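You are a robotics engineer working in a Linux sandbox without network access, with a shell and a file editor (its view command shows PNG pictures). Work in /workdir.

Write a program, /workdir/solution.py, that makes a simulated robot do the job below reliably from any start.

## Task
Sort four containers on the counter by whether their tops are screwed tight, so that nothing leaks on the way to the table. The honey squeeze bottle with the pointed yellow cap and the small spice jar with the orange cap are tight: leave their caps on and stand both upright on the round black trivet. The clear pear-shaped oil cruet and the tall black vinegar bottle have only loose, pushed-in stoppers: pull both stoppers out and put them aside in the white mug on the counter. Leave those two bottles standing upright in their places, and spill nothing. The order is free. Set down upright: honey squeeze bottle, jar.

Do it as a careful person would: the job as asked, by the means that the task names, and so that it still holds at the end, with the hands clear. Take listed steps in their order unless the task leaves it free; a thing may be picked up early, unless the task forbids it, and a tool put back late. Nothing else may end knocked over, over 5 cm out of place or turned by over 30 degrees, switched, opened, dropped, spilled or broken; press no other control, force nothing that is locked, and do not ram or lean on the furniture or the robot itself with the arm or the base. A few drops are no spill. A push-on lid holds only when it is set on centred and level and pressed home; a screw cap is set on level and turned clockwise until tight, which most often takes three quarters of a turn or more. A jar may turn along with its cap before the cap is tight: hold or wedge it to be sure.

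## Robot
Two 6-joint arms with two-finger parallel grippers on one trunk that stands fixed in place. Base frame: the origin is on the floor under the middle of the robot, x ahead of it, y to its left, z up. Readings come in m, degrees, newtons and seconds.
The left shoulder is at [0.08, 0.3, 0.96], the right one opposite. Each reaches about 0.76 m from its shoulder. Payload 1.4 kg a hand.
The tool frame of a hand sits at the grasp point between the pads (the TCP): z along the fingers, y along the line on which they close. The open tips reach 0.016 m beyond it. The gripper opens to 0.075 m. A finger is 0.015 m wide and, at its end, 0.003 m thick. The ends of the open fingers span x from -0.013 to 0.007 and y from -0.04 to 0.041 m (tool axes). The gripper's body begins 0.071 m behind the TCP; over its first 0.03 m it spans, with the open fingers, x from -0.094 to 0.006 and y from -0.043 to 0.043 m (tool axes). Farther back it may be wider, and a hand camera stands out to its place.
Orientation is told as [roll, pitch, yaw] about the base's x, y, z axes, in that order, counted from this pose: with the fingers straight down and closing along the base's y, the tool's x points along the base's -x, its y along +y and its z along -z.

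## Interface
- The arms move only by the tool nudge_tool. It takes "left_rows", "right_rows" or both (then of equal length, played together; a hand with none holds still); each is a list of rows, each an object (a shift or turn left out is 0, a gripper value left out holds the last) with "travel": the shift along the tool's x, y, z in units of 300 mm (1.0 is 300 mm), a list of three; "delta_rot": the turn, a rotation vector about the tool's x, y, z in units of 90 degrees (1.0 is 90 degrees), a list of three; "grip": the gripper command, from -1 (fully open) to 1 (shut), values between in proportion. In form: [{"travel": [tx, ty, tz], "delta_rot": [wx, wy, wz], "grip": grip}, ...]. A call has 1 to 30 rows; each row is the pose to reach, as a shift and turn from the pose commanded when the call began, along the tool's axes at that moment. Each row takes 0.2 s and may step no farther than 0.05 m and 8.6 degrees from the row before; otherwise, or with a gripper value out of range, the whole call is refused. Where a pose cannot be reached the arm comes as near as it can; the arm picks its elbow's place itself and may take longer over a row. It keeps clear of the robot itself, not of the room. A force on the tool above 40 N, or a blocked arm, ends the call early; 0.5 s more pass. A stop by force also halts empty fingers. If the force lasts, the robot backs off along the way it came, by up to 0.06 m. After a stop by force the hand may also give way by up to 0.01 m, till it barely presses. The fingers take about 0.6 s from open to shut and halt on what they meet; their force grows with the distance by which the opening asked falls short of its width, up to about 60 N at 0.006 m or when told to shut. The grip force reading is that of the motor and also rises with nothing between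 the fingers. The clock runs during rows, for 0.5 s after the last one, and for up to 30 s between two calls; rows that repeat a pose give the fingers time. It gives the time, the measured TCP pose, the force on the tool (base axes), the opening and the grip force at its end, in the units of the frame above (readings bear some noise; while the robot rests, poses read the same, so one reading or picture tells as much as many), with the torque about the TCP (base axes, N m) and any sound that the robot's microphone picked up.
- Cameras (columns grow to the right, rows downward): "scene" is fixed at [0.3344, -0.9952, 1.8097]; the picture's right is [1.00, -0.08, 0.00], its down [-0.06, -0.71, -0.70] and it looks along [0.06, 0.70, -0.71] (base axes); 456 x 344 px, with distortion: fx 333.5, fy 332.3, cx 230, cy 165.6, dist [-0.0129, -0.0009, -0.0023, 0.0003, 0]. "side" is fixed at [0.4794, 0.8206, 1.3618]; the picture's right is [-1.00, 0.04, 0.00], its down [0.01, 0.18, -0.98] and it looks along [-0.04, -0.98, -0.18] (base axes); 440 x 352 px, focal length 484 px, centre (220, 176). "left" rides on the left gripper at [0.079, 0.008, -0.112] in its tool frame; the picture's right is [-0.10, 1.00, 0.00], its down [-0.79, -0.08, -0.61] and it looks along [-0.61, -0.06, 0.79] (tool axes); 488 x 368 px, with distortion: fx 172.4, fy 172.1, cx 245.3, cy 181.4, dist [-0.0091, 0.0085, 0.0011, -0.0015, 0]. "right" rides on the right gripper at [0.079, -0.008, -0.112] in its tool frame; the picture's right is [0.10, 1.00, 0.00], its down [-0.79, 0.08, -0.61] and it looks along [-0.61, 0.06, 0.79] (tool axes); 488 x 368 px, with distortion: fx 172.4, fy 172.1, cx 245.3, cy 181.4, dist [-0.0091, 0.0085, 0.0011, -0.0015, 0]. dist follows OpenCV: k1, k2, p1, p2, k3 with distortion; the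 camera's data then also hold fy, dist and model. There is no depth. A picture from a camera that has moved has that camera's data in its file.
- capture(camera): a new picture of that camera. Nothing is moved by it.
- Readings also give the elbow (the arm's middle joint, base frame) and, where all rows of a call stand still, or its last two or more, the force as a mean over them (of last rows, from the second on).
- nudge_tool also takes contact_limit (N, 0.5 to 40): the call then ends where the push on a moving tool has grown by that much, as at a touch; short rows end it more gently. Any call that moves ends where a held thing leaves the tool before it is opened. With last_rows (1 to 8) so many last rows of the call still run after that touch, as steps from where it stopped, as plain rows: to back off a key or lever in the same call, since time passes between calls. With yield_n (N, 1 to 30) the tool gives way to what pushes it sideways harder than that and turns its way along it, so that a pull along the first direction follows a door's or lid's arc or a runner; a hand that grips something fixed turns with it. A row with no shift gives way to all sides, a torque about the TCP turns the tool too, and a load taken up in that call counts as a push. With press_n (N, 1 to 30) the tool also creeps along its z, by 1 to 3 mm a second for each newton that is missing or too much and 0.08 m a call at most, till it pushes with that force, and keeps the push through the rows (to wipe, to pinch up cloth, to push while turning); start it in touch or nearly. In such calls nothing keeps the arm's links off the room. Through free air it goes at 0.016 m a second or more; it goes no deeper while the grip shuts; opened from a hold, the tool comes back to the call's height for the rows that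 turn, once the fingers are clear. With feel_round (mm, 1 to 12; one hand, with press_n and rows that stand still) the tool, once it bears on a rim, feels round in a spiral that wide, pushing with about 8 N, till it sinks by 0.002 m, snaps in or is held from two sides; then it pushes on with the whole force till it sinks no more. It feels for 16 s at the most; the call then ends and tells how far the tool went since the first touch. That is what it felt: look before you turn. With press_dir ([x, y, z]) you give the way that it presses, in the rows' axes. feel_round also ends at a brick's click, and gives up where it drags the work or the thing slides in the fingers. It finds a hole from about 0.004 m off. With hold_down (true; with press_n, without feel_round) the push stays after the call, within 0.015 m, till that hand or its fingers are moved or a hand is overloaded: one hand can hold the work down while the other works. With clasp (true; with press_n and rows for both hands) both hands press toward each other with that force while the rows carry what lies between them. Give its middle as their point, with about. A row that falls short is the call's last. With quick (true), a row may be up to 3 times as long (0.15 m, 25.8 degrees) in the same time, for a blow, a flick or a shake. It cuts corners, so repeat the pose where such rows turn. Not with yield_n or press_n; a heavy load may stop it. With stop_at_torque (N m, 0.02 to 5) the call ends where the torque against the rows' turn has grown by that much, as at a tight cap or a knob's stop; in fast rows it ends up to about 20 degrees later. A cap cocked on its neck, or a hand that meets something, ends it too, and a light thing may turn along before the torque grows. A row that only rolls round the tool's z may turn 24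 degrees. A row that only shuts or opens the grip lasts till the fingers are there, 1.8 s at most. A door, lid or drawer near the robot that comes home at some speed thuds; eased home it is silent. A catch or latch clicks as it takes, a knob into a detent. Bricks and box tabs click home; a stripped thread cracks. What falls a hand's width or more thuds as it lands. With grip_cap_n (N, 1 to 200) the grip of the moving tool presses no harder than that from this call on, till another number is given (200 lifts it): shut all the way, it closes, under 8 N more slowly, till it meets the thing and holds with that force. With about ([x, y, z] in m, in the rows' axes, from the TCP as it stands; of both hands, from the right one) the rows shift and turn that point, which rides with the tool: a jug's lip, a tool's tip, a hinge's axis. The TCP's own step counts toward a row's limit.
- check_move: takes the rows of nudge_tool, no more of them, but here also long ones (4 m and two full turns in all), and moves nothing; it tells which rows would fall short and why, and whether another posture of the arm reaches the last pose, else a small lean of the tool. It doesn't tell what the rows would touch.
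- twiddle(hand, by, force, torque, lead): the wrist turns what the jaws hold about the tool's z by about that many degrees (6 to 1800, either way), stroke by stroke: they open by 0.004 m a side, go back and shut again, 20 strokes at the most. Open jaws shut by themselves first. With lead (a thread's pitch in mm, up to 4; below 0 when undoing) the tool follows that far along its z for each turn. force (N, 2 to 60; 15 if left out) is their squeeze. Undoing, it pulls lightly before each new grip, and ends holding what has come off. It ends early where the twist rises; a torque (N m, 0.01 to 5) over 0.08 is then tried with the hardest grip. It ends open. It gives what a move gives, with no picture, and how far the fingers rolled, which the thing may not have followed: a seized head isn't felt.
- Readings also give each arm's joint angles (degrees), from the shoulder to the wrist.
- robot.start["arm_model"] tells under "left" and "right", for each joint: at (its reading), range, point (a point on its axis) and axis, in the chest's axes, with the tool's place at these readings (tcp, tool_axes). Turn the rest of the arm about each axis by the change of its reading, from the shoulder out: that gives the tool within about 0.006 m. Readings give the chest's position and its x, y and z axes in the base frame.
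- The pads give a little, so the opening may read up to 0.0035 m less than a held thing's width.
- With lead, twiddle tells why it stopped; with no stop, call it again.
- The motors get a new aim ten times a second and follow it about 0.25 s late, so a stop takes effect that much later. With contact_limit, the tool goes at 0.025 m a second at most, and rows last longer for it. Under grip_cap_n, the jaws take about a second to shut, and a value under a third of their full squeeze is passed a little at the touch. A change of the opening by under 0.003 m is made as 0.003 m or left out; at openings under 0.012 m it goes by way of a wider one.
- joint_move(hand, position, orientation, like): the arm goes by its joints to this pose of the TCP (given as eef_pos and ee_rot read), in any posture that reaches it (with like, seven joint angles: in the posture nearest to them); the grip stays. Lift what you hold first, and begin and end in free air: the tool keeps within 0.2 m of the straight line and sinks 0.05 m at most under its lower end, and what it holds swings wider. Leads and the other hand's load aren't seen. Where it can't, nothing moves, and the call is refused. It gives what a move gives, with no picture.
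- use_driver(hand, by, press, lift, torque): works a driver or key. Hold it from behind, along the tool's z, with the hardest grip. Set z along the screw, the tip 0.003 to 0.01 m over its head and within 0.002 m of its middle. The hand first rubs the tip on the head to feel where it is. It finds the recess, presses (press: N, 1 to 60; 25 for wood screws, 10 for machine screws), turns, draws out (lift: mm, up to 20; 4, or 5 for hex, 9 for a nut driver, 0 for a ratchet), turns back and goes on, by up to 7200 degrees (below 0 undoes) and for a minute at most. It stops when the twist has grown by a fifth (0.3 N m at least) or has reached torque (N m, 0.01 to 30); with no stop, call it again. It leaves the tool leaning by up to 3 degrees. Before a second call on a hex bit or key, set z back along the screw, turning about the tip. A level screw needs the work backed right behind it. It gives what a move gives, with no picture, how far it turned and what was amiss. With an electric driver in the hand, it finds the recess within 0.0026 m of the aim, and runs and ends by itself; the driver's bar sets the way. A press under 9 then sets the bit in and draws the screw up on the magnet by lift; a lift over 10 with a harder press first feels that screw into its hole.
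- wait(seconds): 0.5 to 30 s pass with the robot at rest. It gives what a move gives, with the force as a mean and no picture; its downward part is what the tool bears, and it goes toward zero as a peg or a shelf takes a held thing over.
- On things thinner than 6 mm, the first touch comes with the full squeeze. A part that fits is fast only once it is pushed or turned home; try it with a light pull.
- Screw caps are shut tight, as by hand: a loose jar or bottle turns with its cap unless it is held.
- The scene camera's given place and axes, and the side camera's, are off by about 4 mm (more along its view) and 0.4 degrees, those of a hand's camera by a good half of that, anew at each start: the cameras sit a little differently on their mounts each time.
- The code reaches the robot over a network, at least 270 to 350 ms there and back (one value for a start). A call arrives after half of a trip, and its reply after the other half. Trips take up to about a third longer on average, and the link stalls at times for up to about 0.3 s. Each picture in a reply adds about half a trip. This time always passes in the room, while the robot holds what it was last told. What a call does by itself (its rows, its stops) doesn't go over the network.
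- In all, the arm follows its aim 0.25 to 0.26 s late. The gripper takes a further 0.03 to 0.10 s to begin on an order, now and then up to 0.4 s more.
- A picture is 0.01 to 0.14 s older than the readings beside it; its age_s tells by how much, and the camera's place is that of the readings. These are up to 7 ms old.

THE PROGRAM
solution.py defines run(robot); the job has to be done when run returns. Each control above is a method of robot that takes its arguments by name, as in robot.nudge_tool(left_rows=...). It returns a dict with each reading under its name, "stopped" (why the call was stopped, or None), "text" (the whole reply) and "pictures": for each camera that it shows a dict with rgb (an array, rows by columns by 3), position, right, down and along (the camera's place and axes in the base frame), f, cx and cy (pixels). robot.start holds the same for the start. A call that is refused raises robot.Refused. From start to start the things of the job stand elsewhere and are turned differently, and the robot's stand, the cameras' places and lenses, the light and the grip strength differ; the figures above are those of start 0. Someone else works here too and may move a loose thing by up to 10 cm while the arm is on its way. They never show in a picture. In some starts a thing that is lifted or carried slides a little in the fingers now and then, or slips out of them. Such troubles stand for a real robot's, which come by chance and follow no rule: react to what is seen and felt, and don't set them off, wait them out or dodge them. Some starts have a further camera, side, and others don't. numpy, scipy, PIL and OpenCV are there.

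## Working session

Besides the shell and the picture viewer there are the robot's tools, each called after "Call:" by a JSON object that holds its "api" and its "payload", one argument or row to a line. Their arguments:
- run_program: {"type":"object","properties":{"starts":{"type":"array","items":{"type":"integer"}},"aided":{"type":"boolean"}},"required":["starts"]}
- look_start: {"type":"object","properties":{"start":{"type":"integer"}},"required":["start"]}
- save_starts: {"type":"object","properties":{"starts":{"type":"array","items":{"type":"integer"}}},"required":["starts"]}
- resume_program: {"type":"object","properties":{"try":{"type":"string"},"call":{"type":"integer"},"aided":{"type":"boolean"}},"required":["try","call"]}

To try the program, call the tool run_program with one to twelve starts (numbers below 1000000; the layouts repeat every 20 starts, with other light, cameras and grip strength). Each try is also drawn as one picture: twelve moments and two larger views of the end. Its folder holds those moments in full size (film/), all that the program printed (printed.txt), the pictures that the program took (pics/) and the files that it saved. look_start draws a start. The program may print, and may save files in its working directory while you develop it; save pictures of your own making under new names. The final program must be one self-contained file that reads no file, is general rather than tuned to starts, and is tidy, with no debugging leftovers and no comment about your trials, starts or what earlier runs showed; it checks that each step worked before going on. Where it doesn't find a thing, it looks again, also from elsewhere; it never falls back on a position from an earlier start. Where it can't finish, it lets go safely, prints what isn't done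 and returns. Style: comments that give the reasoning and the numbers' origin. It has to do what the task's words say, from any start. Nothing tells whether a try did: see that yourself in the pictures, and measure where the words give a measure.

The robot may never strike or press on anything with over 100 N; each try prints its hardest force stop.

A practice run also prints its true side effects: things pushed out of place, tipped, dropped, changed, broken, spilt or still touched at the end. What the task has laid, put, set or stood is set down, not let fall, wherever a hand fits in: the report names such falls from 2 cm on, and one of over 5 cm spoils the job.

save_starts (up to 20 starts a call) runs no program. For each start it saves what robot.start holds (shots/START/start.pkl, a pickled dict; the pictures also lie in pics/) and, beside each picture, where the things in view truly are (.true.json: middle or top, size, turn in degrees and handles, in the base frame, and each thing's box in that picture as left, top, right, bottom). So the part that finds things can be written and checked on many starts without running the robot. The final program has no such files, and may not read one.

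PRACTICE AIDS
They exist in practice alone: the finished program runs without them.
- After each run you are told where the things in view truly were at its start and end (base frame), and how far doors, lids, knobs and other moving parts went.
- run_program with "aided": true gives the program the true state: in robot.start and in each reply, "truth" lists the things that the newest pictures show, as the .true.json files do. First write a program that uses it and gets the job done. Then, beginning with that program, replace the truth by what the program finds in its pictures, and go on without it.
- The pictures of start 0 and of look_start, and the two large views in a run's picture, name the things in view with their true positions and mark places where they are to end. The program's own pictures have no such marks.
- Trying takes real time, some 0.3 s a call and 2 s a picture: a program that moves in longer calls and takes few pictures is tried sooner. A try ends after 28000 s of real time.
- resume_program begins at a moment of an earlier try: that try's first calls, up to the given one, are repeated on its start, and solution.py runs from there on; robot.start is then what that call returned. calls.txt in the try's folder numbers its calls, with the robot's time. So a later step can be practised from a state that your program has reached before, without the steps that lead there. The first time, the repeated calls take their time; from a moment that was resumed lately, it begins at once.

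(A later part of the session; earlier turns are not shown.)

```bash
cd /workdir; ls; wc -l src/*.py
```

```text
dev
pics
runs
shots
solution.py
src
start0
   71 src/a_head.py
  161 src/b_things.py
  181 src/c_arm.py
  212 src/d_view.py
  228 src/e_room.py
  474 src/f_plan.py
  112 src/g_drive.py
  176 src/h_look.py
  402 src/i_job.py
 2017 total
```

```bash
cd /workdir; cat src/a_head.py src/b_things.py src/c_arm.py
```

```text
"""Stands the honey bottle and the spice jar on the trivet, and puts the stoppers of
the oil cruet and the vinegar bottle into the mug.

The things are found by laying their outlines and colours over the pictures of all
cameras. The same pictures calibrate the arms, whose readings are some degrees off.
Each hand looks again just before it grips or lets go. A stopper sits tighter than
its bottle weighs, so one hand holds the bottle down while the other one pulls.

Units are metres, degrees and newtons, in the base frame, unless a name says otherwise.
"""
from collections import Counter
from contextlib import contextmanager, suppress
from dataclasses import dataclass, replace
from functools import lru_cache, partial

import cv2
import numpy as np
from scipy.ndimage import maximum_filter
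from scipy.optimize import least_squares
from scipy.sparse import csr_matrix
from scipy.sparse.csgraph import dijkstra
from scipy.spatial import cKDTree
from scipy.spatial.transform import Rotation

MM = 0.001
UP = np.array([0.0, 0.0, 1.0])
COUNTER = 0.93  # height of the worktop
OPEN = 0.075  # the fingers' widest opening


class Trouble(Exception):
    """A step did not go as planned; the message tells what was seen or felt."""


def turn(axis, degrees):
    """Rotation matrices about x, y or z (axis 0, 1, 2), one for each angle."""
    angle = np.radians(np.asarray(degrees, float))
    i, j = (axis + 1) % 3, (axis + 2) % 3
    m = np.zeros(angle.shape + (3, 3))
    m[..., axis, axis] = 1
    m[..., i, i] = m[..., j, j] = np.cos(angle)
    m[..., j, i] = np.sin(angle)
    m[..., i, j] = -np.sin(angle)
    return m


def from_vector(degrees):
    return Rotation.from_rotvec(degrees, degrees=True).as_matrix()


def to_vector(matrix):
    return Rotation.from_matrix(matrix).as_rotvec(degrees=True)


def transposed(matrix):
    return np.swapaxes(matrix, -1, -2)


def grid(*axes):
    """All combinations of the given values, one in each row."""
    return np.stack(np.meshgrid(*axes, indexing="ij"), -1).reshape(-1, len(axes))


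def span(low, high, step):
    return np.arange(low, high + step / 2, step)


def norm(vectors):
    return np.linalg.norm(vectors, axis=-1)


# ---------------------------------------------------------------------------- things

# Colours are (log brightness, log red/green, log green/blue) less those of the worktop
# in the same picture, which takes out exposure and colour cast: (mean, spread).
COLOURS = {
    "orange": ((0.35, 0.49, 0.74), (0.6, 0.09, 0.20)),
    "yellow": ((0.50, 0.16, 0.85), (0.5, 0.08, 0.25)),
    "amber": ((0.30, 0.05, 0.01), (0.2, 0.06, 0.08)),
    "oil": ((0.12, 0.07, 0.30), (0.4, 0.08, 0.15)),
    "black": ((-0.85, -0.04, -0.06), (0.35, 0.08, 0.10)),
    "slate": ((-0.40, -0.08, -0.12), (0.35, 0.05, 0.06)),
    "white": ((0.95, -0.06, -0.03), (0.4, 0.05, 0.07)),
    "worktop": ((0.0, 0.0, 0.0), (0.35, 0.05, 0.06)),
    "iron": ((-0.30, -0.07, -0.11), (0.3, 0.05, 0.06)),
    "wood": ((0.20, 0.45, 0.85), (0.9, 0.20, 0.35)),
}


@dataclass
class Part:
    """A round piece of a thing. Sizes are measured in calibrated pictures, in mm."""
    profile: tuple  # (radius, height above the thing's foot), from the bottom up
    colour: str = None
    rims: tuple = ()  # which ends of the profile show as an edge: 0 bottom, -1 top

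    def __post_init__(self):
        self.profile = np.array(self.profile, float) * MM


@dataclass(eq=False)
class Thing:
    name: str
    body: list
    stopper: "Thing" = None  # while it sits in the neck; its heights are the bottle's
    mouth: tuple = ()  # the end of the neck, which reaches up into the stopper's collar
    holds: np.ndarray = None  # see side_holds
    squeeze: float = 0.0
    weight: float = 0.0  # a first guess; the arm weighs it when it lifts
    hollow: float = 0.0  # inner radius
    foot: np.ndarray = None  # middle of the underside; None while that is unknown
    seen: bool = False  # False till it is found, and again once that place is in doubt
    former: tuple = ()  # where it stood before it seemed to move; the hands avoid that, too
    stand: int = 0  # counts the places where it has stood
    handle: float = None  # the direction in which a handle stands out
    place: np.ndarray = None  # where a bottle belongs, once a hand has carried it
    turned: float = 0.0  # by how much the hands have turned it

    @property
    def parts(self):
        return [*self.body, *(self.stopper.body if self.stopper else self.mouth)]

    @property
    def radius(self):
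        return max(part.profile[:, 0].max() for part in self.parts)

    @property
    def height(self):
        return max(part.profile[:, 1].max() for part in self.parts)

    @property
    def profile(self):
        return np.vstack([part.profile for part in self.parts])

    @property
    def away(self):
        """Whether it has to be put back; this keeps well within 5 cm and 30 degrees."""
        return self.place is not None and (
            norm(self.foot - self.place) > 0.018 or abs(self.turned) > 23)

    @property
    def loose_opening(self):
        """Fingers this far apart are free of it."""
        return min(2 * self.radius + 0.02, OPEN)

    def width(self, height):
        """What the fingers meet: their pads reach from 7 mm under the TCP to 13 mm over it."""
        radii, heights = self.profile.T
        return 2 * np.interp(height + span(-0.007, 0.013, MM), heights, radii).max()

    def balls(self, low=0.0):
        """Its surface from a height upward, as rings of small balls about its foot."""
        radii, heights = self.profile.T
        z, angle = grid(np.linspace(low, self.height, 12), np.radians(span(0, 315, 45))).T
        r = np.interp(z + 1e-6, heights, radii)
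        return np.c_[r * np.cos(angle), r * np.sin(angle), z, np.full(len(z), MM)]

    def distance(self, points):
        """From points to its surface, negative inside; points are taken from its foot."""
        table = distance_table(tuple(map(tuple, self.profile)), self.hollow)
        row = np.clip(points[..., 2] / MM + 100.5, 0, 599).astype(int)
        column = np.minimum(norm(points[..., :2]) / MM + 0.5, 249).astype(int)
        distance = table[row, column]
        if self.handle is not None:
            for ball in HANDLE @ turn(2, self.handle).T:
                distance = np.minimum(distance, norm(points - ball) - 0.010)
        return distance


HANDLE = np.array([(46, 0, 80), (60, 0, 76), (68, 0, 61), (67, 0, 44), (59, 0, 29),
                   (47, 0, 22)]) * MM  # the middle line of the mug's handle


@lru_cache
def distance_table(profile, hollow):
    """Distances to a round thing in 1 mm steps of height (from -0.1 m) and radius."""
    corners = np.array([(0, 0), *profile, (0, profile[-1][1])]) / MM + (0, 100)
    solid = cv2.fillPoly(np.zeros((600, 250), np.uint8), [corners.round().astype(np.int32)], 1)
    solid[110:, :round(hollow / MM)] = 0
    outside, inside = (cv2.distanceTransform(s, cv2.DIST_L2, 0) for s in (1 - solid, solid))
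    return (outside - inside) * MM


def side_holds(heights, pitches):
    """Rows of (height of the TCP, how far it goes past the axis, pitch, price).

    The price is in metres of clearance: the first height and a deep grip hold best. The
    fingertips, 16 mm beyond the TCP, serve only for what is out of reach otherwise.
    """
    prices = {0.006: 0.0, -0.001: 0.0056, -0.007: 0.0104, -0.014: 0.025}  # by depth
    return np.array([(height, depth, pitch, 0.15 * (height - heights[0]) + price)
                     for height in heights for depth, price in prices.items() for pitch in pitches])


def make_things():
    """The things of the job, the ones that are easiest to see first."""
    # The hand's camera hangs 0.1 m under a level hand, so a low grip needs a steep hand,
    # which doesn't reach as far. The bottles are held 0.11 m under their stoppers, which
    # leaves room for the other hand.
    any_pitch, level = (0, 3.5, 6, 10, 15, 22, 30, 38, 46), (0, 6, 12)
    return {
        "mug": Thing("mug", [Part([(39, 0), (34, 85), (35.5, 102)], "white", (0, -1))],
                     hollow=0.029),
        "jar": Thing("spice jar", [
            Part([(21.5, 0), (21.5, 78)], None, (0,)),
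            Part([(19.5, 85), (19.5, 103)], "orange", (0, -1))],
            holds=side_holds((0.058, 0.090, 0.099), any_pitch), squeeze=25, weight=1.0),
        "honey": Thing("honey bottle", [
            Part([(24.5, 0), (24.5, 97), (12, 121)], "amber", (0,)),
            Part([(13.5, 121), (13.5, 137)], "yellow", (0,)),
            Part([(10, 137), (6, 169)], "yellow", (-1,))],
            holds=side_holds((0.070, 0.086, 0.126), any_pitch), squeeze=15, weight=1.3),
        "vinegar": Thing("vinegar bottle", [
            Part([(24.5, 0), (24.5, 162), (20, 175)], "black", (0,)),
            Part([(20, 175), (10.5, 195), (10.5, 252)], "black")],
            Thing("vinegar bottle's stopper", [
                Part([(13.8, 252), (13.8, 268)], "slate", (0, -1)),
                Part([(3.5, 268), (3.5, 307)])]),
            mouth=(Part([(10.5, 252), (10.5, 265)]),),
            holds=side_holds((0.140,), level), squeeze=45, weight=4.3),
        "trivet": Thing("trivet", [Part([(90, 0), (90, 18)], "iron", (0, -1))]),
        "cruet": Thing("oil cruet", [
            Part([(22, 0), (28, 10), (35, 25), (38, 42), (35.5, 60)], "oil", (0,)),
            Part([(35.5, 60), (30.5, 80), (22, 110), (14, 140), (11.5, 155), (11.5, 224)])],
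            Thing("oil cruet's stopper", [
                Part([(13, 224), (13, 238)], "slate", (0, -1)),
                Part([(3.5, 238), (3.5, 285)])]),
            mouth=(Part([(11.5, 224), (11.5, 235)]),),
            holds=side_holds((0.115,), level), squeeze=45, weight=4.4),
    }


# ------------------------------------------------------------------------------ arms

# Link lengths and joint ranges are those of robot.start["arm_model"]. The joints are
# counted so that both arms share the same formulas.
UPPER_ARM = 0.264
FOREARM = np.array([0.245, 0.0, 0.06])
WRIST = 0.074
WRIST_TO_TCP = np.array([0.044, 0.0, 0.1664])  # in the tool's axes
LEVEL_TOOL = np.array([[0.0, 0, 1], [0, 1, 0], [-1, 0, 0]])  # fingers ahead, camera below
# The elbow is straight at 14 degrees; the arm follows rows only some degrees short of it.
JOINT_LOW = np.array([-140, -80, 24, -85, -80, -110])
JOINT_HIGH = np.array([140, 110, 165, 85, 80, 110])
STIFFNESS = np.array([80, 80, 80, 10, 10, 10])  # N m/rad, from the sag under known loads

# How far an arm may truly be from its readings (standard deviations): offsets of the six
# joints, shift and tilt of its base, shift and turn of its camera on the mount.
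ARM_SPREAD = np.r_[0.8, 0.8, 1.0, 3.5, 2.5, 4.0, [0.006] * 3, 0.3, 0.8, 0.3,
                   [0.002] * 3, [0.25] * 3]
HAND_DOWN = np.array([0.0, 20, 80, 80, 0, 0])  # about where the read TCP is the true one


def forward(side, joints):
    """TCP, tool axes, and the places of shoulder, elbow and the two wrist joints."""
    q = np.moveaxis(np.asarray(joints, float), -1, 0)
    axes = turn(2, q[0])
    shoulder = np.array([0.06, 0.3 * side, 0.96]) + axes @ [0.02, 0, 0]
    axes = axes @ turn(1, q[1])
    elbow = shoulder + axes @ [0, 0, UPPER_ARM]
    axes = axes @ turn(1, q[2] - 90)
    wrist = elbow + axes @ FOREARM
    axes = axes @ turn(1, q[3])
    swivel = wrist + axes @ [WRIST, 0, 0]
    axes = axes @ turn(2, q[4]) @ turn(0, q[5]) @ LEVEL_TOOL
    return swivel + axes @ WRIST_TO_TCP, axes, np.stack([shoulder, elbow, wrist, swivel], -2)


def inverse(side, tcp, axes):
    """Joints for a pose, with the elbow up; NaN where the arm is too short."""
    x, y, z = np.moveaxis(tcp - axes @ WRIST_TO_TCP - [0.06, 0.3 * side, 0.96], -1, 0)
    base = np.degrees(np.arctan2(y, x))
    rest = turn(2, -base) @ axes @ LEVEL_TOOL.T
    swivel = np.degrees(np.arcsin(np.clip(rest[..., 1, 0], -1, 1)))
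    dip = np.arctan2(-rest[..., 2, 0], rest[..., 0, 0])
    rest = turn(2, -swivel) @ turn(1, -np.degrees(dip)) @ rest
    roll = np.degrees(np.arctan2(rest[..., 2, 1], rest[..., 1, 1]))
    out, high = np.hypot(x, y) - 0.02 - WRIST * np.cos(dip), z + WRIST * np.sin(dip)
    a, b = UPPER_ARM, norm(FOREARM)
    cosine = (out ** 2 + high ** 2 - a * a - b * b) / (2 * a * b)
    bend = np.arccos(np.where(abs(cosine) < 1, cosine, np.nan))
    shoulder = np.arctan2(out, high) - np.arctan2(b * np.sin(bend), a + b * np.cos(bend))
    elbow = bend + np.arctan2(FOREARM[2], FOREARM[0])
    pitches = np.degrees([shoulder, elbow, dip - shoulder - elbow + np.pi / 2])
    return np.stack([base, *pitches, swivel, roll], -1)


def tool_axes(pose):
    """A pose is (x, y, z, yaw, pitch): the fingers close level and point down by pitch."""
    return turn(2, pose[..., 3]) @ turn(1, pose[..., 4]) @ LEVEL_TOOL


def hand_balls(opening):
    """The hand as groups of balls (x, y, z, radius) in the tool's axes; each is convex.

    The sizes are the ones given for the gripper, filled in from pictures of it.
    """
    def block(xs, ys, zs, radius):
        points = grid(xs, ys, zs)
        return np.c_[points, np.full(len(points), radius)] * MM

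    half = opening / MM / 2
    groups = []
    for s in (-1, 1):
        # A finger is a wedge: 3 mm thick at its tip, 25 mm thick and 60 mm tall at its root.
        groups.append(np.vstack([
            block([-10, 4], [s * (half + 2)], [12], 4),
            block([-14, 3], [s * (half + 5)], [-3], 6),
            block([-22, 1], [s * (half + 8)], [-20], 9),
            block([-38, -20, -3], [s * (half + 12)], [-40, -60], 13)]))
    wide = max(half + 15, 33)
    groups.append(block([-84, -57, -30, -3], np.linspace(-wide, wide, 5), [-72], 10))  # slides
    groups.append(block([-80, -44, -8], [-29, 0, 29], [-86], 14))  # rail
    groups.append(block([-44], [0], [-110, -138, -166, -195], 33))  # motor
    groups.append(block([-75, -105], [0], [-160, -195], 32))  # wrist motor
    groups.append(block([10, 35, 60], [0], [-127], 10))  # camera stalk
    groups.append(block([86], [0], [-124], 17))  # camera
    return groups


class Arm:
    """One arm: what it reads, what it was told, and where it truly is."""

    def __init__(self, name, side):
        self.name, self.side = name, side
        self.error = np.zeros(len(ARM_SPREAD))
        self.joints = self.opening = None
        self.told = None  # the joints of the commanded pose
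        self.holds = None  # the thing in its fingers
        self.grasp = None  # how it holds that
        self.narrowest = None  # with less opening than this, that has slipped
        self.load = None  # the balls of what it holds, in the tool's axes
        self.weight = 0.0  # the upward force that it adds for its load

    def read(self, reply):
        q = reply[self.name + "_joint angles"]
        s = self.side
        self.joints = np.array([-s * q[0], q[1], q[3], q[4], s * (q[5] - 90), -s * q[6]])
        self.opening = reply[self.name + "_opening"]

    def own(self, pose):
        """A pose of the left hand, mirrored if this is the right one."""
        return np.multiply(pose, [1, self.side, 1, self.side, 1])

    def has_hold(self):
        return self.opening > self.narrowest

    def check_hold(self):
        if not self.has_hold():
            raise Trouble(f"the {self.holds.name} has slipped in the fingers")

    def mount(self, error):
        """Turn and shift that take the arm's nominal base to its true one."""
        tilt = from_vector(error[9:12])
        read, off = forward(self.side, [HAND_DOWN, HAND_DOWN + error[:6]])[0]
        return tilt, read + error[6:9] - tilt @ off

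    def place(self, joints, error=None):
        """The true TCP, tool axes and joint places at these joint readings."""
        error = self.error if error is None else error
        tilt, shift = self.mount(error)
        tcp, axes, links = forward(self.side, joints + error[:6])
        return tcp @ tilt.T + shift, tilt @ axes, links @ tilt.T + shift

    def solve(self, pose, slack=0):
        """The joint readings that truly give this pose; NaN where there are none.

        Plans keep the joints in their ranges; a move may take some degrees of slack.
        """
        tilt, shift = self.mount(self.error)
        q = inverse(self.side, (pose[..., :3] - shift) @ tilt, tilt.T @ tool_axes(pose))
        q -= self.error[:6]
        fit = (q >= JOINT_LOW - slack) & (q <= JOINT_HIGH + 0.5 * slack)
        return np.where(fit.all(-1, keepdims=True), q, np.nan)

    def within_reach(self, pose, most, slack=0):
        """The pose, drawn back along the fingers by what a stretched arm lacks, if that will do."""
        poses = pose - np.outer(span(0, most, 0.002), np.r_[turn(2, pose[3])[:, 0], 0, 0])
        return poses[np.argmin(np.isnan(self.solve(poses, slack)).any(-1))]

    def pose(self, joints=None):
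        tcp, axes, _ = self.place(self.joints if joints is None else joints)
        x, y, z = axes[:, 2]
        return np.r_[tcp, np.degrees([np.arctan2(y, x), np.arctan2(-z, np.hypot(x, y))])]

    def nearest_pose(self):
        """A pose that a plan can start from, also after a jolt has rolled or stretched the arm."""
        joints = np.clip(self.joints, JOINT_LOW + 1, JOINT_HIGH - 1)
        rolled = joints + np.outer(span(-25, 25, 0.25), np.eye(6)[5])
        return self.pose(rolled[np.argmin(abs(self.place(rolled)[1][:, 2, 1]))])

    def braced(self, joints, force):
        """The joints to ask for so that the soft arm stays at these and lifts with force."""
        steps = np.asarray(joints)[..., None, :] + 0.5 * np.eye(6)
        rise = (forward(self.side, steps)[0] - forward(self.side, steps - np.eye(6))[0])[..., 2]
        return joints + np.degrees(np.degrees(rise) * force / STIFFNESS)

    def balls(self, joints, opening, load=None):
        """The arm as groups of balls in the base frame, for any number of postures."""
        tcp, axes, links = self.place(joints)
        groups = []
        for group in hand_balls(opening) + ([] if load is None else [load]):
            centres = tcp[..., None, :] + group[:, :3] @ transposed(axes)
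            radii = np.broadcast_to(group[:, 3:], centres.shape[:-1] + (1,))
            groups.append(np.concatenate([centres, radii], -1))
        for i, radii in enumerate([[50, 45, 45, 45, 58], [58, 54, 50, 48, 48, 48, 50], [50, 46]]):
            share = np.linspace(0, 1, len(radii))[:, None]
            centres = links[..., i, None, :] * (1 - share) + links[..., i + 1, None, :] * share
            radii = np.broadcast_to(np.array(radii)[:, None] * MM, centres.shape[:-1] + (1,))
            groups.append(np.concatenate([centres, radii], -1))
        return groups
```

```bash
cd /workdir; cat src/g_drive.py
```

```text
# ---------------------------------------------------------------------------- moving

BRISK, GENTLE = 0.022, 0.009  # mean step of a row: in free air; with a load or near things
FRICTION = np.array([0.2, 0.4, 0.47, 0.47, 0.3, 0.3])  # by how much a moving joint trails


def eased(count):
    """Shares of a way in so many steps, short ones at its ends, and one more for coming to rest."""
    return (1 - np.cos(np.pi * np.r_[np.arange(1, count + 1) / count, 1])) / 2


class Driver:
    """Takes the arms through true poses, and keeps their readings."""

    def __init__(self, robot):
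        self.robot = robot
        self.arms = {"left": Arm("left", 1), "right": Arm("right", -1)}
        self.pops = 0  # how many the microphone has picked up
        for arm in self.arms.values():
            arm.read(robot.start)
            arm.told = arm.joints

    def nudge(self, rows, **options):
        """One call of the robot; Trouble if that ends early."""
        try:
            reply = self.robot.nudge_tool(
                **{arm.name + "_rows": its for arm, its in rows.items()}, **options)
        except self.robot.Refused as refusal:
            raise Trouble(f"a move was refused: {refusal}") from None
        for arm in self.arms.values():
            arm.read(reply)
        self.pops += any("heard" in line and "pop" in line for line in reply["text"].splitlines())
        if reply["stopped"] or "out of reach" in reply["text"]:
            for arm in rows:  # the robot now holds the measured pose
                arm.told = arm.joints
            raise Trouble(reply["stopped"] or "a pose was out of reach")

    def play(self, tables):
        """Plays a table of joint angles for each arm that is to move, a row at a time."""
        tables = {arm: np.vstack([arm.told, table]) for arm, table in tables.items()}
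        while True:  # a row may step 0.05 m and 8.6 degrees, so longer ones are halved
            poses = {arm: forward(arm.side, table)[:2] for arm, table in tables.items()}
            long = np.flatnonzero(np.any([
                (norm(np.diff(tcp, axis=0)) > 0.048)
                | (norm(to_vector(transposed(axes[:-1]) @ axes[1:])) > 8.3)
                for tcp, axes in poses.values()], 0))
            if not len(long):
                break
            tables = {arm: np.insert(table, long + 1, (table[long] + table[long + 1]) / 2, 0)
                      for arm, table in tables.items()}
        count = len(next(iter(tables.values())))
        for part in np.array_split(np.arange(1, count), (count + 28) // 30):
            rows, now = {}, part[0] - 1
            for arm, (tcp, axes) in poses.items():
                rows[arm] = [{"travel": ((tcp[i] - tcp[now]) @ axes[now] / 0.3).tolist(),
                              "delta_rot": (to_vector(axes[now].T @ axes[i]) / 90).tolist()}
                             for i in part]
            self.nudge(rows)
            for arm, table in tables.items():
                arm.told = table[part[-1]]

    def move(self, arm, way, pace):
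        """Follows straight legs through poses, easing in and out so the arm doesn't swing."""
        way = [arm.within_reach(pose, 0.02, slack=3) for pose in way]  # a jolt may stretch it
        for first, last in zip(way, way[1:]):
            poses = between(first, last, 60)
            joints = arm.solve(poses, slack=5)
            if np.isnan(joints).any():
                raise Trouble(f"the {arm.name} arm can't reach a pose on its way")
            # A nearly straight elbow turns far for a short way, so a degree counts as 3 mm.
            lengths = np.r_[0, np.cumsum(np.maximum(norm(np.diff(poses * POSE_SCALE, axis=0)),
                                                    0.003 * abs(np.diff(joints[:, 2]))))]
            shares = eased(int(min(lengths[-1] / pace + 2, 29)))
            joints = np.transpose([np.interp(shares * lengths[-1], lengths, q) for q in joints.T])
            steps = np.diff(joints, axis=0, prepend=[arm.joints])
            steps[-2:] = steps[-3]  # the last way of each joint counts while it comes to rest
            self.play({arm: arm.braced(joints, arm.weight) + FRICTION * np.tanh(steps / 0.05)})
            if norm(arm.pose()[:2] - last[:2]) > 0.018:  # friction alone leaves under 8 mm
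                raise Trouble(f"the {arm.name} hand is held back on its way")

    def settle(self, arm, pose):
        """Friction leaves the joints a little short; asking for that much more makes it up."""
        wanted = arm.solve(pose, slack=5)
        for _ in range(5):
            miss = arm.pose() - pose
            if norm(miss[:3]) < 0.0025 and norm(miss[3:]) < 1.5:
                return
            if norm(miss[:3]) > 0.03 or np.isnan(wanted).any():
                raise Trouble(f"the {arm.name} hand stays {norm(miss[:3]) / MM:.0f} mm off its aim")
            self.play({arm: arm.told + np.outer(eased(4), wanted - arm.joints)})

    def weigh(self, arm, pose):
        """Learns the weight of a load from how far the hand hangs off the pose it was told."""
        for _ in range(3):
            sag = pose[2] - arm.pose()[2]
            if abs(sag) < 0.006:
                return
            give = arm.pose(arm.braced(arm.joints, 1.0))[2] - arm.pose()[2]  # metres a newton
            arm.weight += 0.7 * sag / give  # the rest is friction
            self.move(arm, [pose, pose], GENTLE)

    def relax(self, *arms):
        """Tells arms to be where they are, which takes off all push and pull."""
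        for arm in arms:
            arm.weight = 0.0
        self.play({arm: between(arm.told, arm.joints, 5)[1:] for arm in arms})

    def grip(self, arm, opening, force=None):
        options = {"grip_cap_n": force} if force else {}
        self.nudge({arm: [{"grip": 1 - 2 * min(opening / OPEN, 1)}] * 3}, **options)
```

```bash
cd /workdir; cat src/i_job.py
```

```text
# --------------------------------------------------------------------------- the job

# From here a hand's camera sees the whole worktop, and the hand is short of its edge.
FOLDED = np.array([0.0, -35, 85, 80, 0, 0])
# Poses of the left hand that are short of the worktop's edge and well within its joints'
# ranges: where it rests, and where it looks from. Those of the right hand are mirrored.
HOME = (0.29, 0.30, 1.16, 0, 46)
OUTLOOKS = ((0.31, 0.09, 1.15, 0, 40), (0.31, 0.45, 1.15, 5, 38), (0.31, 0.20, 1.22, -15, 33))
SPOUT = 0.003  # fingers that still hold a stopper, if only by its spout, are farther apart
ATTEMPTS = 5  # failures of one step before it is given up


class Job:
    def __init__(self, robot):
        self.robot = robot
        self.driver = Driver(robot)
        self.arms = list(self.driver.arms.values())
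        self.room = Room(self.driver.arms)
        self.planner = Planner(self.room)
        self.lookout = Lookout(robot, self.room)
        self.stoppers = [bottle.stopper for bottle in self.room.bottles]
        self.strays = []  # stoppers that have left the fingers elsewhere than over the mug
        self.failures = Counter()

    # ---- looking

    def survey(self):
        """Finds the things from two places of each hand, and calibrates the arms."""
        lookout, driver = self.lookout, self.driver
        pictures = self.robot.start["pictures"]
        first = [lookout.view(arm.name, pictures[arm.name]) for arm in self.arms]
        for arm in self.arms:
            driver.grip(arm, 0)
        driver.play({arm: between(arm.joints, FOLDED, 16) for arm in self.arms})
        views = [lookout.view(arm.name) for arm in self.arms]
        self.room.calibrate()
        for arm in self.arms:
            inward = arm.own(OUTLOOKS[0])
            driver.move(arm, [arm.pose(), inward], BRISK)
            views.append(lookout.view(arm.name))
            driver.move(arm, [inward, arm.own(HOME)], BRISK)
        views += [lookout.view(camera) for camera in lookout.fixed]
        self.room.calibrate()
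        lookout.find(views, self.room.things.values())
        for view in first:
            self.room.aim(view)
        lookout.find_edge(first + views)
        lookout.find_handle(views)

    def roam(self, attempt):
        """Views of the whole worktop, at each attempt from other places."""
        views = []
        for arm in self.planner.free_arms():
            for pose in (OUTLOOKS[attempt % len(OUTLOOKS)], HOME):
                self.travel(arm, arm.own(pose))
                views.append(self.lookout.view(arm.name))
        return views + [self.lookout.view(camera) for camera in self.lookout.fixed]

    def seek(self, thing):
        views = self.roam(self.failures[self.seek, thing])
        self.lookout.find(views, [thing])
        self.lookout.find_handle(views)
        if not thing.seen:
            raise Trouble("no camera shows it")

    def look_out(self, arm):
        """The hand's view of a room in which nothing has moved."""
        views, moved = self.lookout.look(arm)
        if moved:
            raise Trouble(f"the {moved[0].name} stands elsewhere now")
        return views[0]

    # ---- one hand

    def way_to(self, arm, goal):
        return self.planner.route(arm, arm.nearest_pose(), goal, arm.opening, arm.load)

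    def travel(self, arm, goal):
        way = self.way_to(arm, goal)
        if way is None:
            raise Trouble(f"the {arm.name} hand has no free way")
        self.driver.move(arm, way, BRISK)

    def reach(self, grasp, opening, parts=None):
        """Brings the open fingers around a thing; returns the grasp as it came out."""
        arm, thing, planned = grasp.arm, grasp.thing, grasp
        self.driver.grip(arm, opening)
        self.travel(arm, grasp.before)
        for near in (False, True):
            foot = self.lookout.locate(self.look_out(arm), thing, thing.foot, parts)
            if foot is None and not near:
                thing.seen = False
                raise Trouble(f"the {arm.name} hand doesn't see the {thing.name} before it")
            grasp = grasp if foot is None else planned.at(foot)
            if norm(grasp.foot - planned.foot) > 0.016:
                thing.seen = False
                raise Trouble(f"the {thing.name} isn't where it was expected")
            grasp.pose = arm.within_reach(grasp.pose, 0.006)  # friction allows for that much
            if not near:
                self.driver.move(arm, [arm.pose(), grasp.before, grasp.pose], GENTLE)
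            self.driver.settle(arm, grasp.pose)
        return grasp

    def close(self, thing, grasp, force):
        arm, height = grasp.arm, grasp.hold[0]
        width = thing.width(height)
        self.driver.grip(arm, 0, force)
        if not -0.007 < arm.opening - width < 0.005:  # the pads give by up to 3.5 mm
            found = arm.opening
            self.driver.grip(arm, max(found, width) + 0.02)
            raise Trouble(f"the fingers close to {found / MM:.0f} mm on the {thing.name}, "
                          f"not to {width / MM:.0f} mm")
        arm.holds, arm.grasp = thing, grasp
        # A slide of 12 mm does no harm, and the opening creeps by up to 1 mm on its own.
        arm.narrowest = arm.opening - (width - thing.width(height + 0.012)) - 0.002

    def take(self, pick):
        """Grips a standing thing; returns the grasp as it came out."""
        pick = self.reach(pick, pick.thing.loose_opening)
        self.close(pick.thing, pick, pick.thing.squeeze)
        pick.arm.load = pick.load()
        return pick

    def track(self, arm):
        """Notes that a held thing is where the hand is now."""
        thing, grasp, pose = arm.holds, arm.grasp, arm.pose()
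        foot = pose[:3] + turn(2, pose[3] - grasp.pose[3]) @ (grasp.foot - grasp.pose[:3])
        self.room.put(thing, foot)
        thing.turned += pose[3] - grasp.pose[3]
        arm.grasp = replace(grasp, foot=foot, pose=np.r_[pose[:4], grasp.pose[4]])
        arm.grasp = arm.grasp.at(np.r_[foot[:2], self.room.support(thing, foot[:2])])

    def legs(self, thing, way):
        """The legs of a carry, with a stop before the trivet: what has slipped would drag that."""
        trivet = self.room.trivet
        for first, last in zip(way, way[1:]):
            poses = between(first, last, 40)
            gaps = norm(poses[:, :2] - trivet.foot[:2]) - trivet.radius - thing.radius
            stop = poses[np.argmax(gaps < 0.025)]
            if norm(stop[:2] - first[:2]) > 0.01:
                yield first, stop
                first = stop
            yield first, last

    def carry(self, arm, put):
        """Lifts the thing in a hand and stands it down elsewhere, still gripped."""
        thing, pick, driver = arm.holds, arm.grasp, self.driver
        higher = (pick.pose[2] - pick.foot[2]) - (put.pose[2] - put.foot[2])  # after a slide
        put = replace(put, pose=shifted(put.pose, higher * UP))
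        way = self.planner.carry_route(pick, put, tries=6)
        if way is None:
            raise Trouble(f"there is no free way for the {thing.name}")
        if thing in self.room.bottles and thing.place is None:
            thing.place, thing.turned = pick.foot, 0.0
        arm.weight = arm.weight or thing.weight
        driver.move(arm, [arm.pose(), way[0]], GENTLE)
        for leg in self.legs(thing, way):
            arm.check_hold()
            driver.weigh(arm, leg[0])
            driver.move(arm, leg, GENTLE)
        arm.check_hold()
        self.track(arm)
        self.look_out(arm)
        driver.move(arm, [way[-1], put.pose], GENTLE)
        self.stand_down(arm)
        if abs(arm.pose()[2] - put.pose[2]) > 0.012:
            raise Trouble(f"the {thing.name} doesn't stand at the height that was expected")

    def stand_down(self, arm):
        """Takes the hand's lift off a held thing, till that keeps the hand up by standing."""
        pose = np.r_[arm.pose()[:4], arm.grasp.pose[4]]
        arm.weight = -1.0
        for _ in range(4):
            self.driver.move(arm, [pose, pose], GENTLE)
            if arm.pose()[2] > pose[2] - 0.005 or arm.opening < 0.005:
                break
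            pose[2] = arm.pose()[2]
        self.driver.relax(arm)
        self.track(arm)
        arm.grasp.pose[2] = arm.pose()[2]
        self.room.put(arm.holds, arm.grasp.foot)

    def let_go(self, arm, before=None):
        """Opens, and leaves by the pose from which a hand would come to the thing."""
        thing = arm.holds
        self.driver.grip(arm, thing.loose_opening)
        arm.holds = arm.load = None
        if before is not None:
            self.driver.move(arm, [arm.pose(), before], GENTLE)
        self.lookout.look(arm)
        self.travel(arm, arm.own(HOME))

    # ---- steps

    def transfer(self, thing, plan):
        if not plan:
            raise Trouble(f"no hand can bring the {thing.name} to where it is to go")
        pick, put = plan
        self.take(pick)
        self.carry(pick.arm, put)
        self.let_go(pick.arm, put.before)

    def deliver(self, thing):
        """Stands a thing on the trivet, or makes the next move toward that."""
        planner = self.planner
        plan = planner.advance(thing)
        if worth(plan) < 0:  # a grip that is both tight and awkward: make room for a better one
            plan = planner.clearing(
                thing, lambda: worth(planner.advance(thing)) > worth(plan) + 0.012) or plan
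        self.transfer(thing, plan or planner.making_room(thing))

    def put_back(self, bottle):
        self.transfer(bottle, self.planner.homecoming(bottle))

    def uncork(self, bottle):
        """Puts a bottle's stopper into the mug, or makes the next move toward that."""
        planner = self.planner
        uncorking = partial(planner.uncorking, bottle)
        plan = uncorking()
        if not plan:
            return self.transfer(bottle, planner.shifting(bottle, uncorking)
                                 or planner.clearing(bottle, uncorking))
        pick, hold, pull = plan
        holder, puller, in_place = pick.arm, pull.arm, pick is hold
        pick = self.take(pick)
        if not in_place:
            self.carry(holder, hold)
        self.pull(bottle, holder, pull)
        release = self.way_to_mug(puller)
        if release:  # if the holder is in the way, the stopper waits for the next step
            self.release(puller, *release)
        if not in_place:
            self.carry(holder, pick)
        self.let_go(holder, pick.before)

    def tug(self, holder, puller):
        """Pulls harder and harder at a gripped stopper; returns whether it has come out."""
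        driver, pops = self.driver, self.driver.pops
        holding, pulling, low = holder.joints, puller.joints, puller.pose()[2]
        # The arms are springs, so they are told the poses that give these forces. In small
        # steps, the pulling hand jumps no higher than it must.
        for force in span(6, HARDEST_PULL, 2):
            with suppress(Trouble):  # a stopper that sticks may pass for a blocked arm
                driver.play({holder: [holder.braced(holding, 1 - force)] * 3,
                             puller: [puller.braced(pulling, force)] * 3})
            if not (puller.has_hold() and holder.has_hold()):
                return driver.pops > pops
            if puller.pose()[2] > low + 0.04:  # more than twice the collar's height
                return True
        return False

    def pull(self, bottle, holder, grasp):
        """Pulls the stopper out of a bottle that the other hand holds."""
        puller, driver, stopper = grasp.arm, self.driver, bottle.stopper
        grasp = self.reach(grasp, AROUND_STOPPER, bottle.parts[1:])
        self.close(stopper, grasp, 60)
        if not self.tug(holder, puller):
            puller.holds = None
            try:
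                driver.relax(holder, puller)
                if puller.has_hold():  # it may have lifted the whole bottle
                    driver.move(puller, [puller.pose(), grasp.pose], GENTLE)
            finally:
                driver.grip(puller, AROUND_STOPPER)
            raise Trouble(f"the {stopper.name} doesn't come out")
        puller.load, puller.narrowest = grasp.load(stopper.body[0].profile[0, 1]), SPOUT
        bottle.stopper = None
        holder.load = holder.grasp.load()
        driver.relax(holder, puller)
        puller.check_hold()

    def way_to_mug(self, arm):
        """A way to a pose above the mug, and the pose below that for letting go; or None."""
        for pose in self.planner.releases(arm, alone=False)[:4]:
            way = self.way_to(arm, shifted(pose, 0.04 * UP))
            if way is not None:
                return way, pose
        return None

    def stow(self, stopper):
        arm = next(arm for arm in self.arms if arm.holds is stopper)
        release = self.way_to_mug(arm)
        if not release:
            raise Trouble(f"the {arm.name} hand has no free way to the mug")
        self.release(arm, *release)

    def release(self, arm, way, pose):
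        """Lets the stopper down into the mug's mouth, and opens there."""
        driver, planned = self.driver, self.room.mug.foot
        driver.move(arm, way, BRISK)
        arm.check_hold()
        foot = self.lookout.locate(self.look_out(arm), self.room.mug, self.room.mug.foot)
        if foot is None:
            self.room.mug.seen = False
            raise Trouble(f"the {arm.name} hand doesn't see the mug under it")
        pose = shifted(pose, foot - planned)
        driver.move(arm, [arm.pose(), pose], GENTLE)
        driver.settle(arm, pose)
        arm.check_hold()
        driver.grip(arm, BESIDE_COLLAR)
        driver.move(arm, [pose, way[-1]], GENTLE)
        driver.grip(arm, 0)
        if arm.has_hold():
            raise Trouble(f"the {arm.holds.name} hasn't left the fingers")
        arm.holds = arm.load = None
        self.travel(arm, arm.own(HOME))

    # ---- after a trouble

    def free_hand(self, arm):
        """Stands down what a hand holds, unless that is a stopper, and takes the hand home."""
        thing, trivet = arm.holds, self.room.trivet
        if thing in self.stoppers:
            if arm.has_hold():
                return
            self.strays.append(thing)
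            arm.holds = arm.load = None
        elif thing:
            self.track(arm)
            off_rim = abs(norm(thing.foot[:2] - trivet.foot[:2]) - trivet.radius)
            if arm.has_hold() and off_rim < thing.radius + 0.008:
                spots = self.planner.trivet_spots(thing) if thing in self.room.tight else []
                spots = [spot for spot, _ in sorted(spots, key=lambda spot: spot[1])[:4]]
                spots += list(self.planner.free_spots(thing, thing.foot)[:12])
                put = self.planner.refuge(arm.grasp, spots)
                if put:
                    self.carry(arm, put)
            self.stand_down(arm)
            return self.let_go(arm)
        if norm(arm.pose()[:3] - arm.own(HOME)[:3]) > 0.02:
            self.travel(arm, arm.own(HOME))

    def recover(self):
        """One hand may have to wait for the other, so each gets more than one turn."""
        for arm in sorted(self.arms, key=lambda arm: arm.holds is not None) * 3:
            try:
                self.free_hand(arm)
            except Trouble as trouble:
                print(f"While freeing the {arm.name} hand: {trouble}.")

    def lay_aside(self, arm):
        """Lays down a stopper that can't be brought to the mug."""
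        for pose in self.planner.layings(arm)[:12]:
            way = self.way_to(arm, pose)
            if way is not None:
                self.driver.move(arm, way, GENTLE)
                self.driver.grip(arm, BESIDE_COLLAR)
                self.strays.append(arm.holds)
                arm.holds = arm.load = None
                return self.travel(arm, arm.own(HOME))

    # ---- the whole

    def open_steps(self):
        """What is left to do, in order: rows of a step, its thing, and what is amiss."""
        room = self.room
        steps = [(self.seek, thing, "is not in sight")
                 for thing in room.things.values() if not thing.seen]
        if len(room.standing()) < len(room.things):  # an arm might run into what wasn't found
            return steps
        steps += [(self.stow, arm.holds, "is not in the mug")
                  for arm in self.arms if arm.holds in self.stoppers]
        steps += [(self.uncork, bottle, "still has its stopper")
                  for bottle in room.bottles if bottle.stopper]
        steps += [(self.deliver, thing, "is not on the trivet")
                  for thing in room.tight if not room.on_trivet(thing)]
        steps += [(self.put_back, bottle, "is not in its place")
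                  for bottle in room.bottles if bottle.away]
        return steps

    def work(self):
        """Does step after step, each planned from a new look, till none is left to try."""
        for _ in range(30):
            self.lookout.take_stock()
            # A step that has failed waits till the others, which may clear its way, are tried.
            steps = sorted(self.open_steps(), key=lambda step: self.failures[step[:2]])
            if not steps or self.failures[steps[0][:2]] >= ATTEMPTS:
                break
            step, thing, _ = steps[0]
            try:
                step(thing)
            except Trouble as trouble:
                print(f"Trouble with the {thing.name}: {trouble}.")
                self.failures[step, thing] += 1
                self.recover()

    def run(self):
        try:
            self.survey()
            self.work()
            for arm in self.arms:
                if arm.holds in self.stoppers:
                    self.lay_aside(arm)
        except Trouble as trouble:
            print(f"Stopped: {trouble}.")
        amiss = [f"the {thing.name} {what}" for _, thing, what in self.open_steps()]
        amiss += [f"the {stopper.name} has not been put into the mug" for stopper in self.strays]
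        print("Not done: " + "; ".join(amiss) + "." if amiss else "Done.")


def run(robot):
    Job(robot).run()
```

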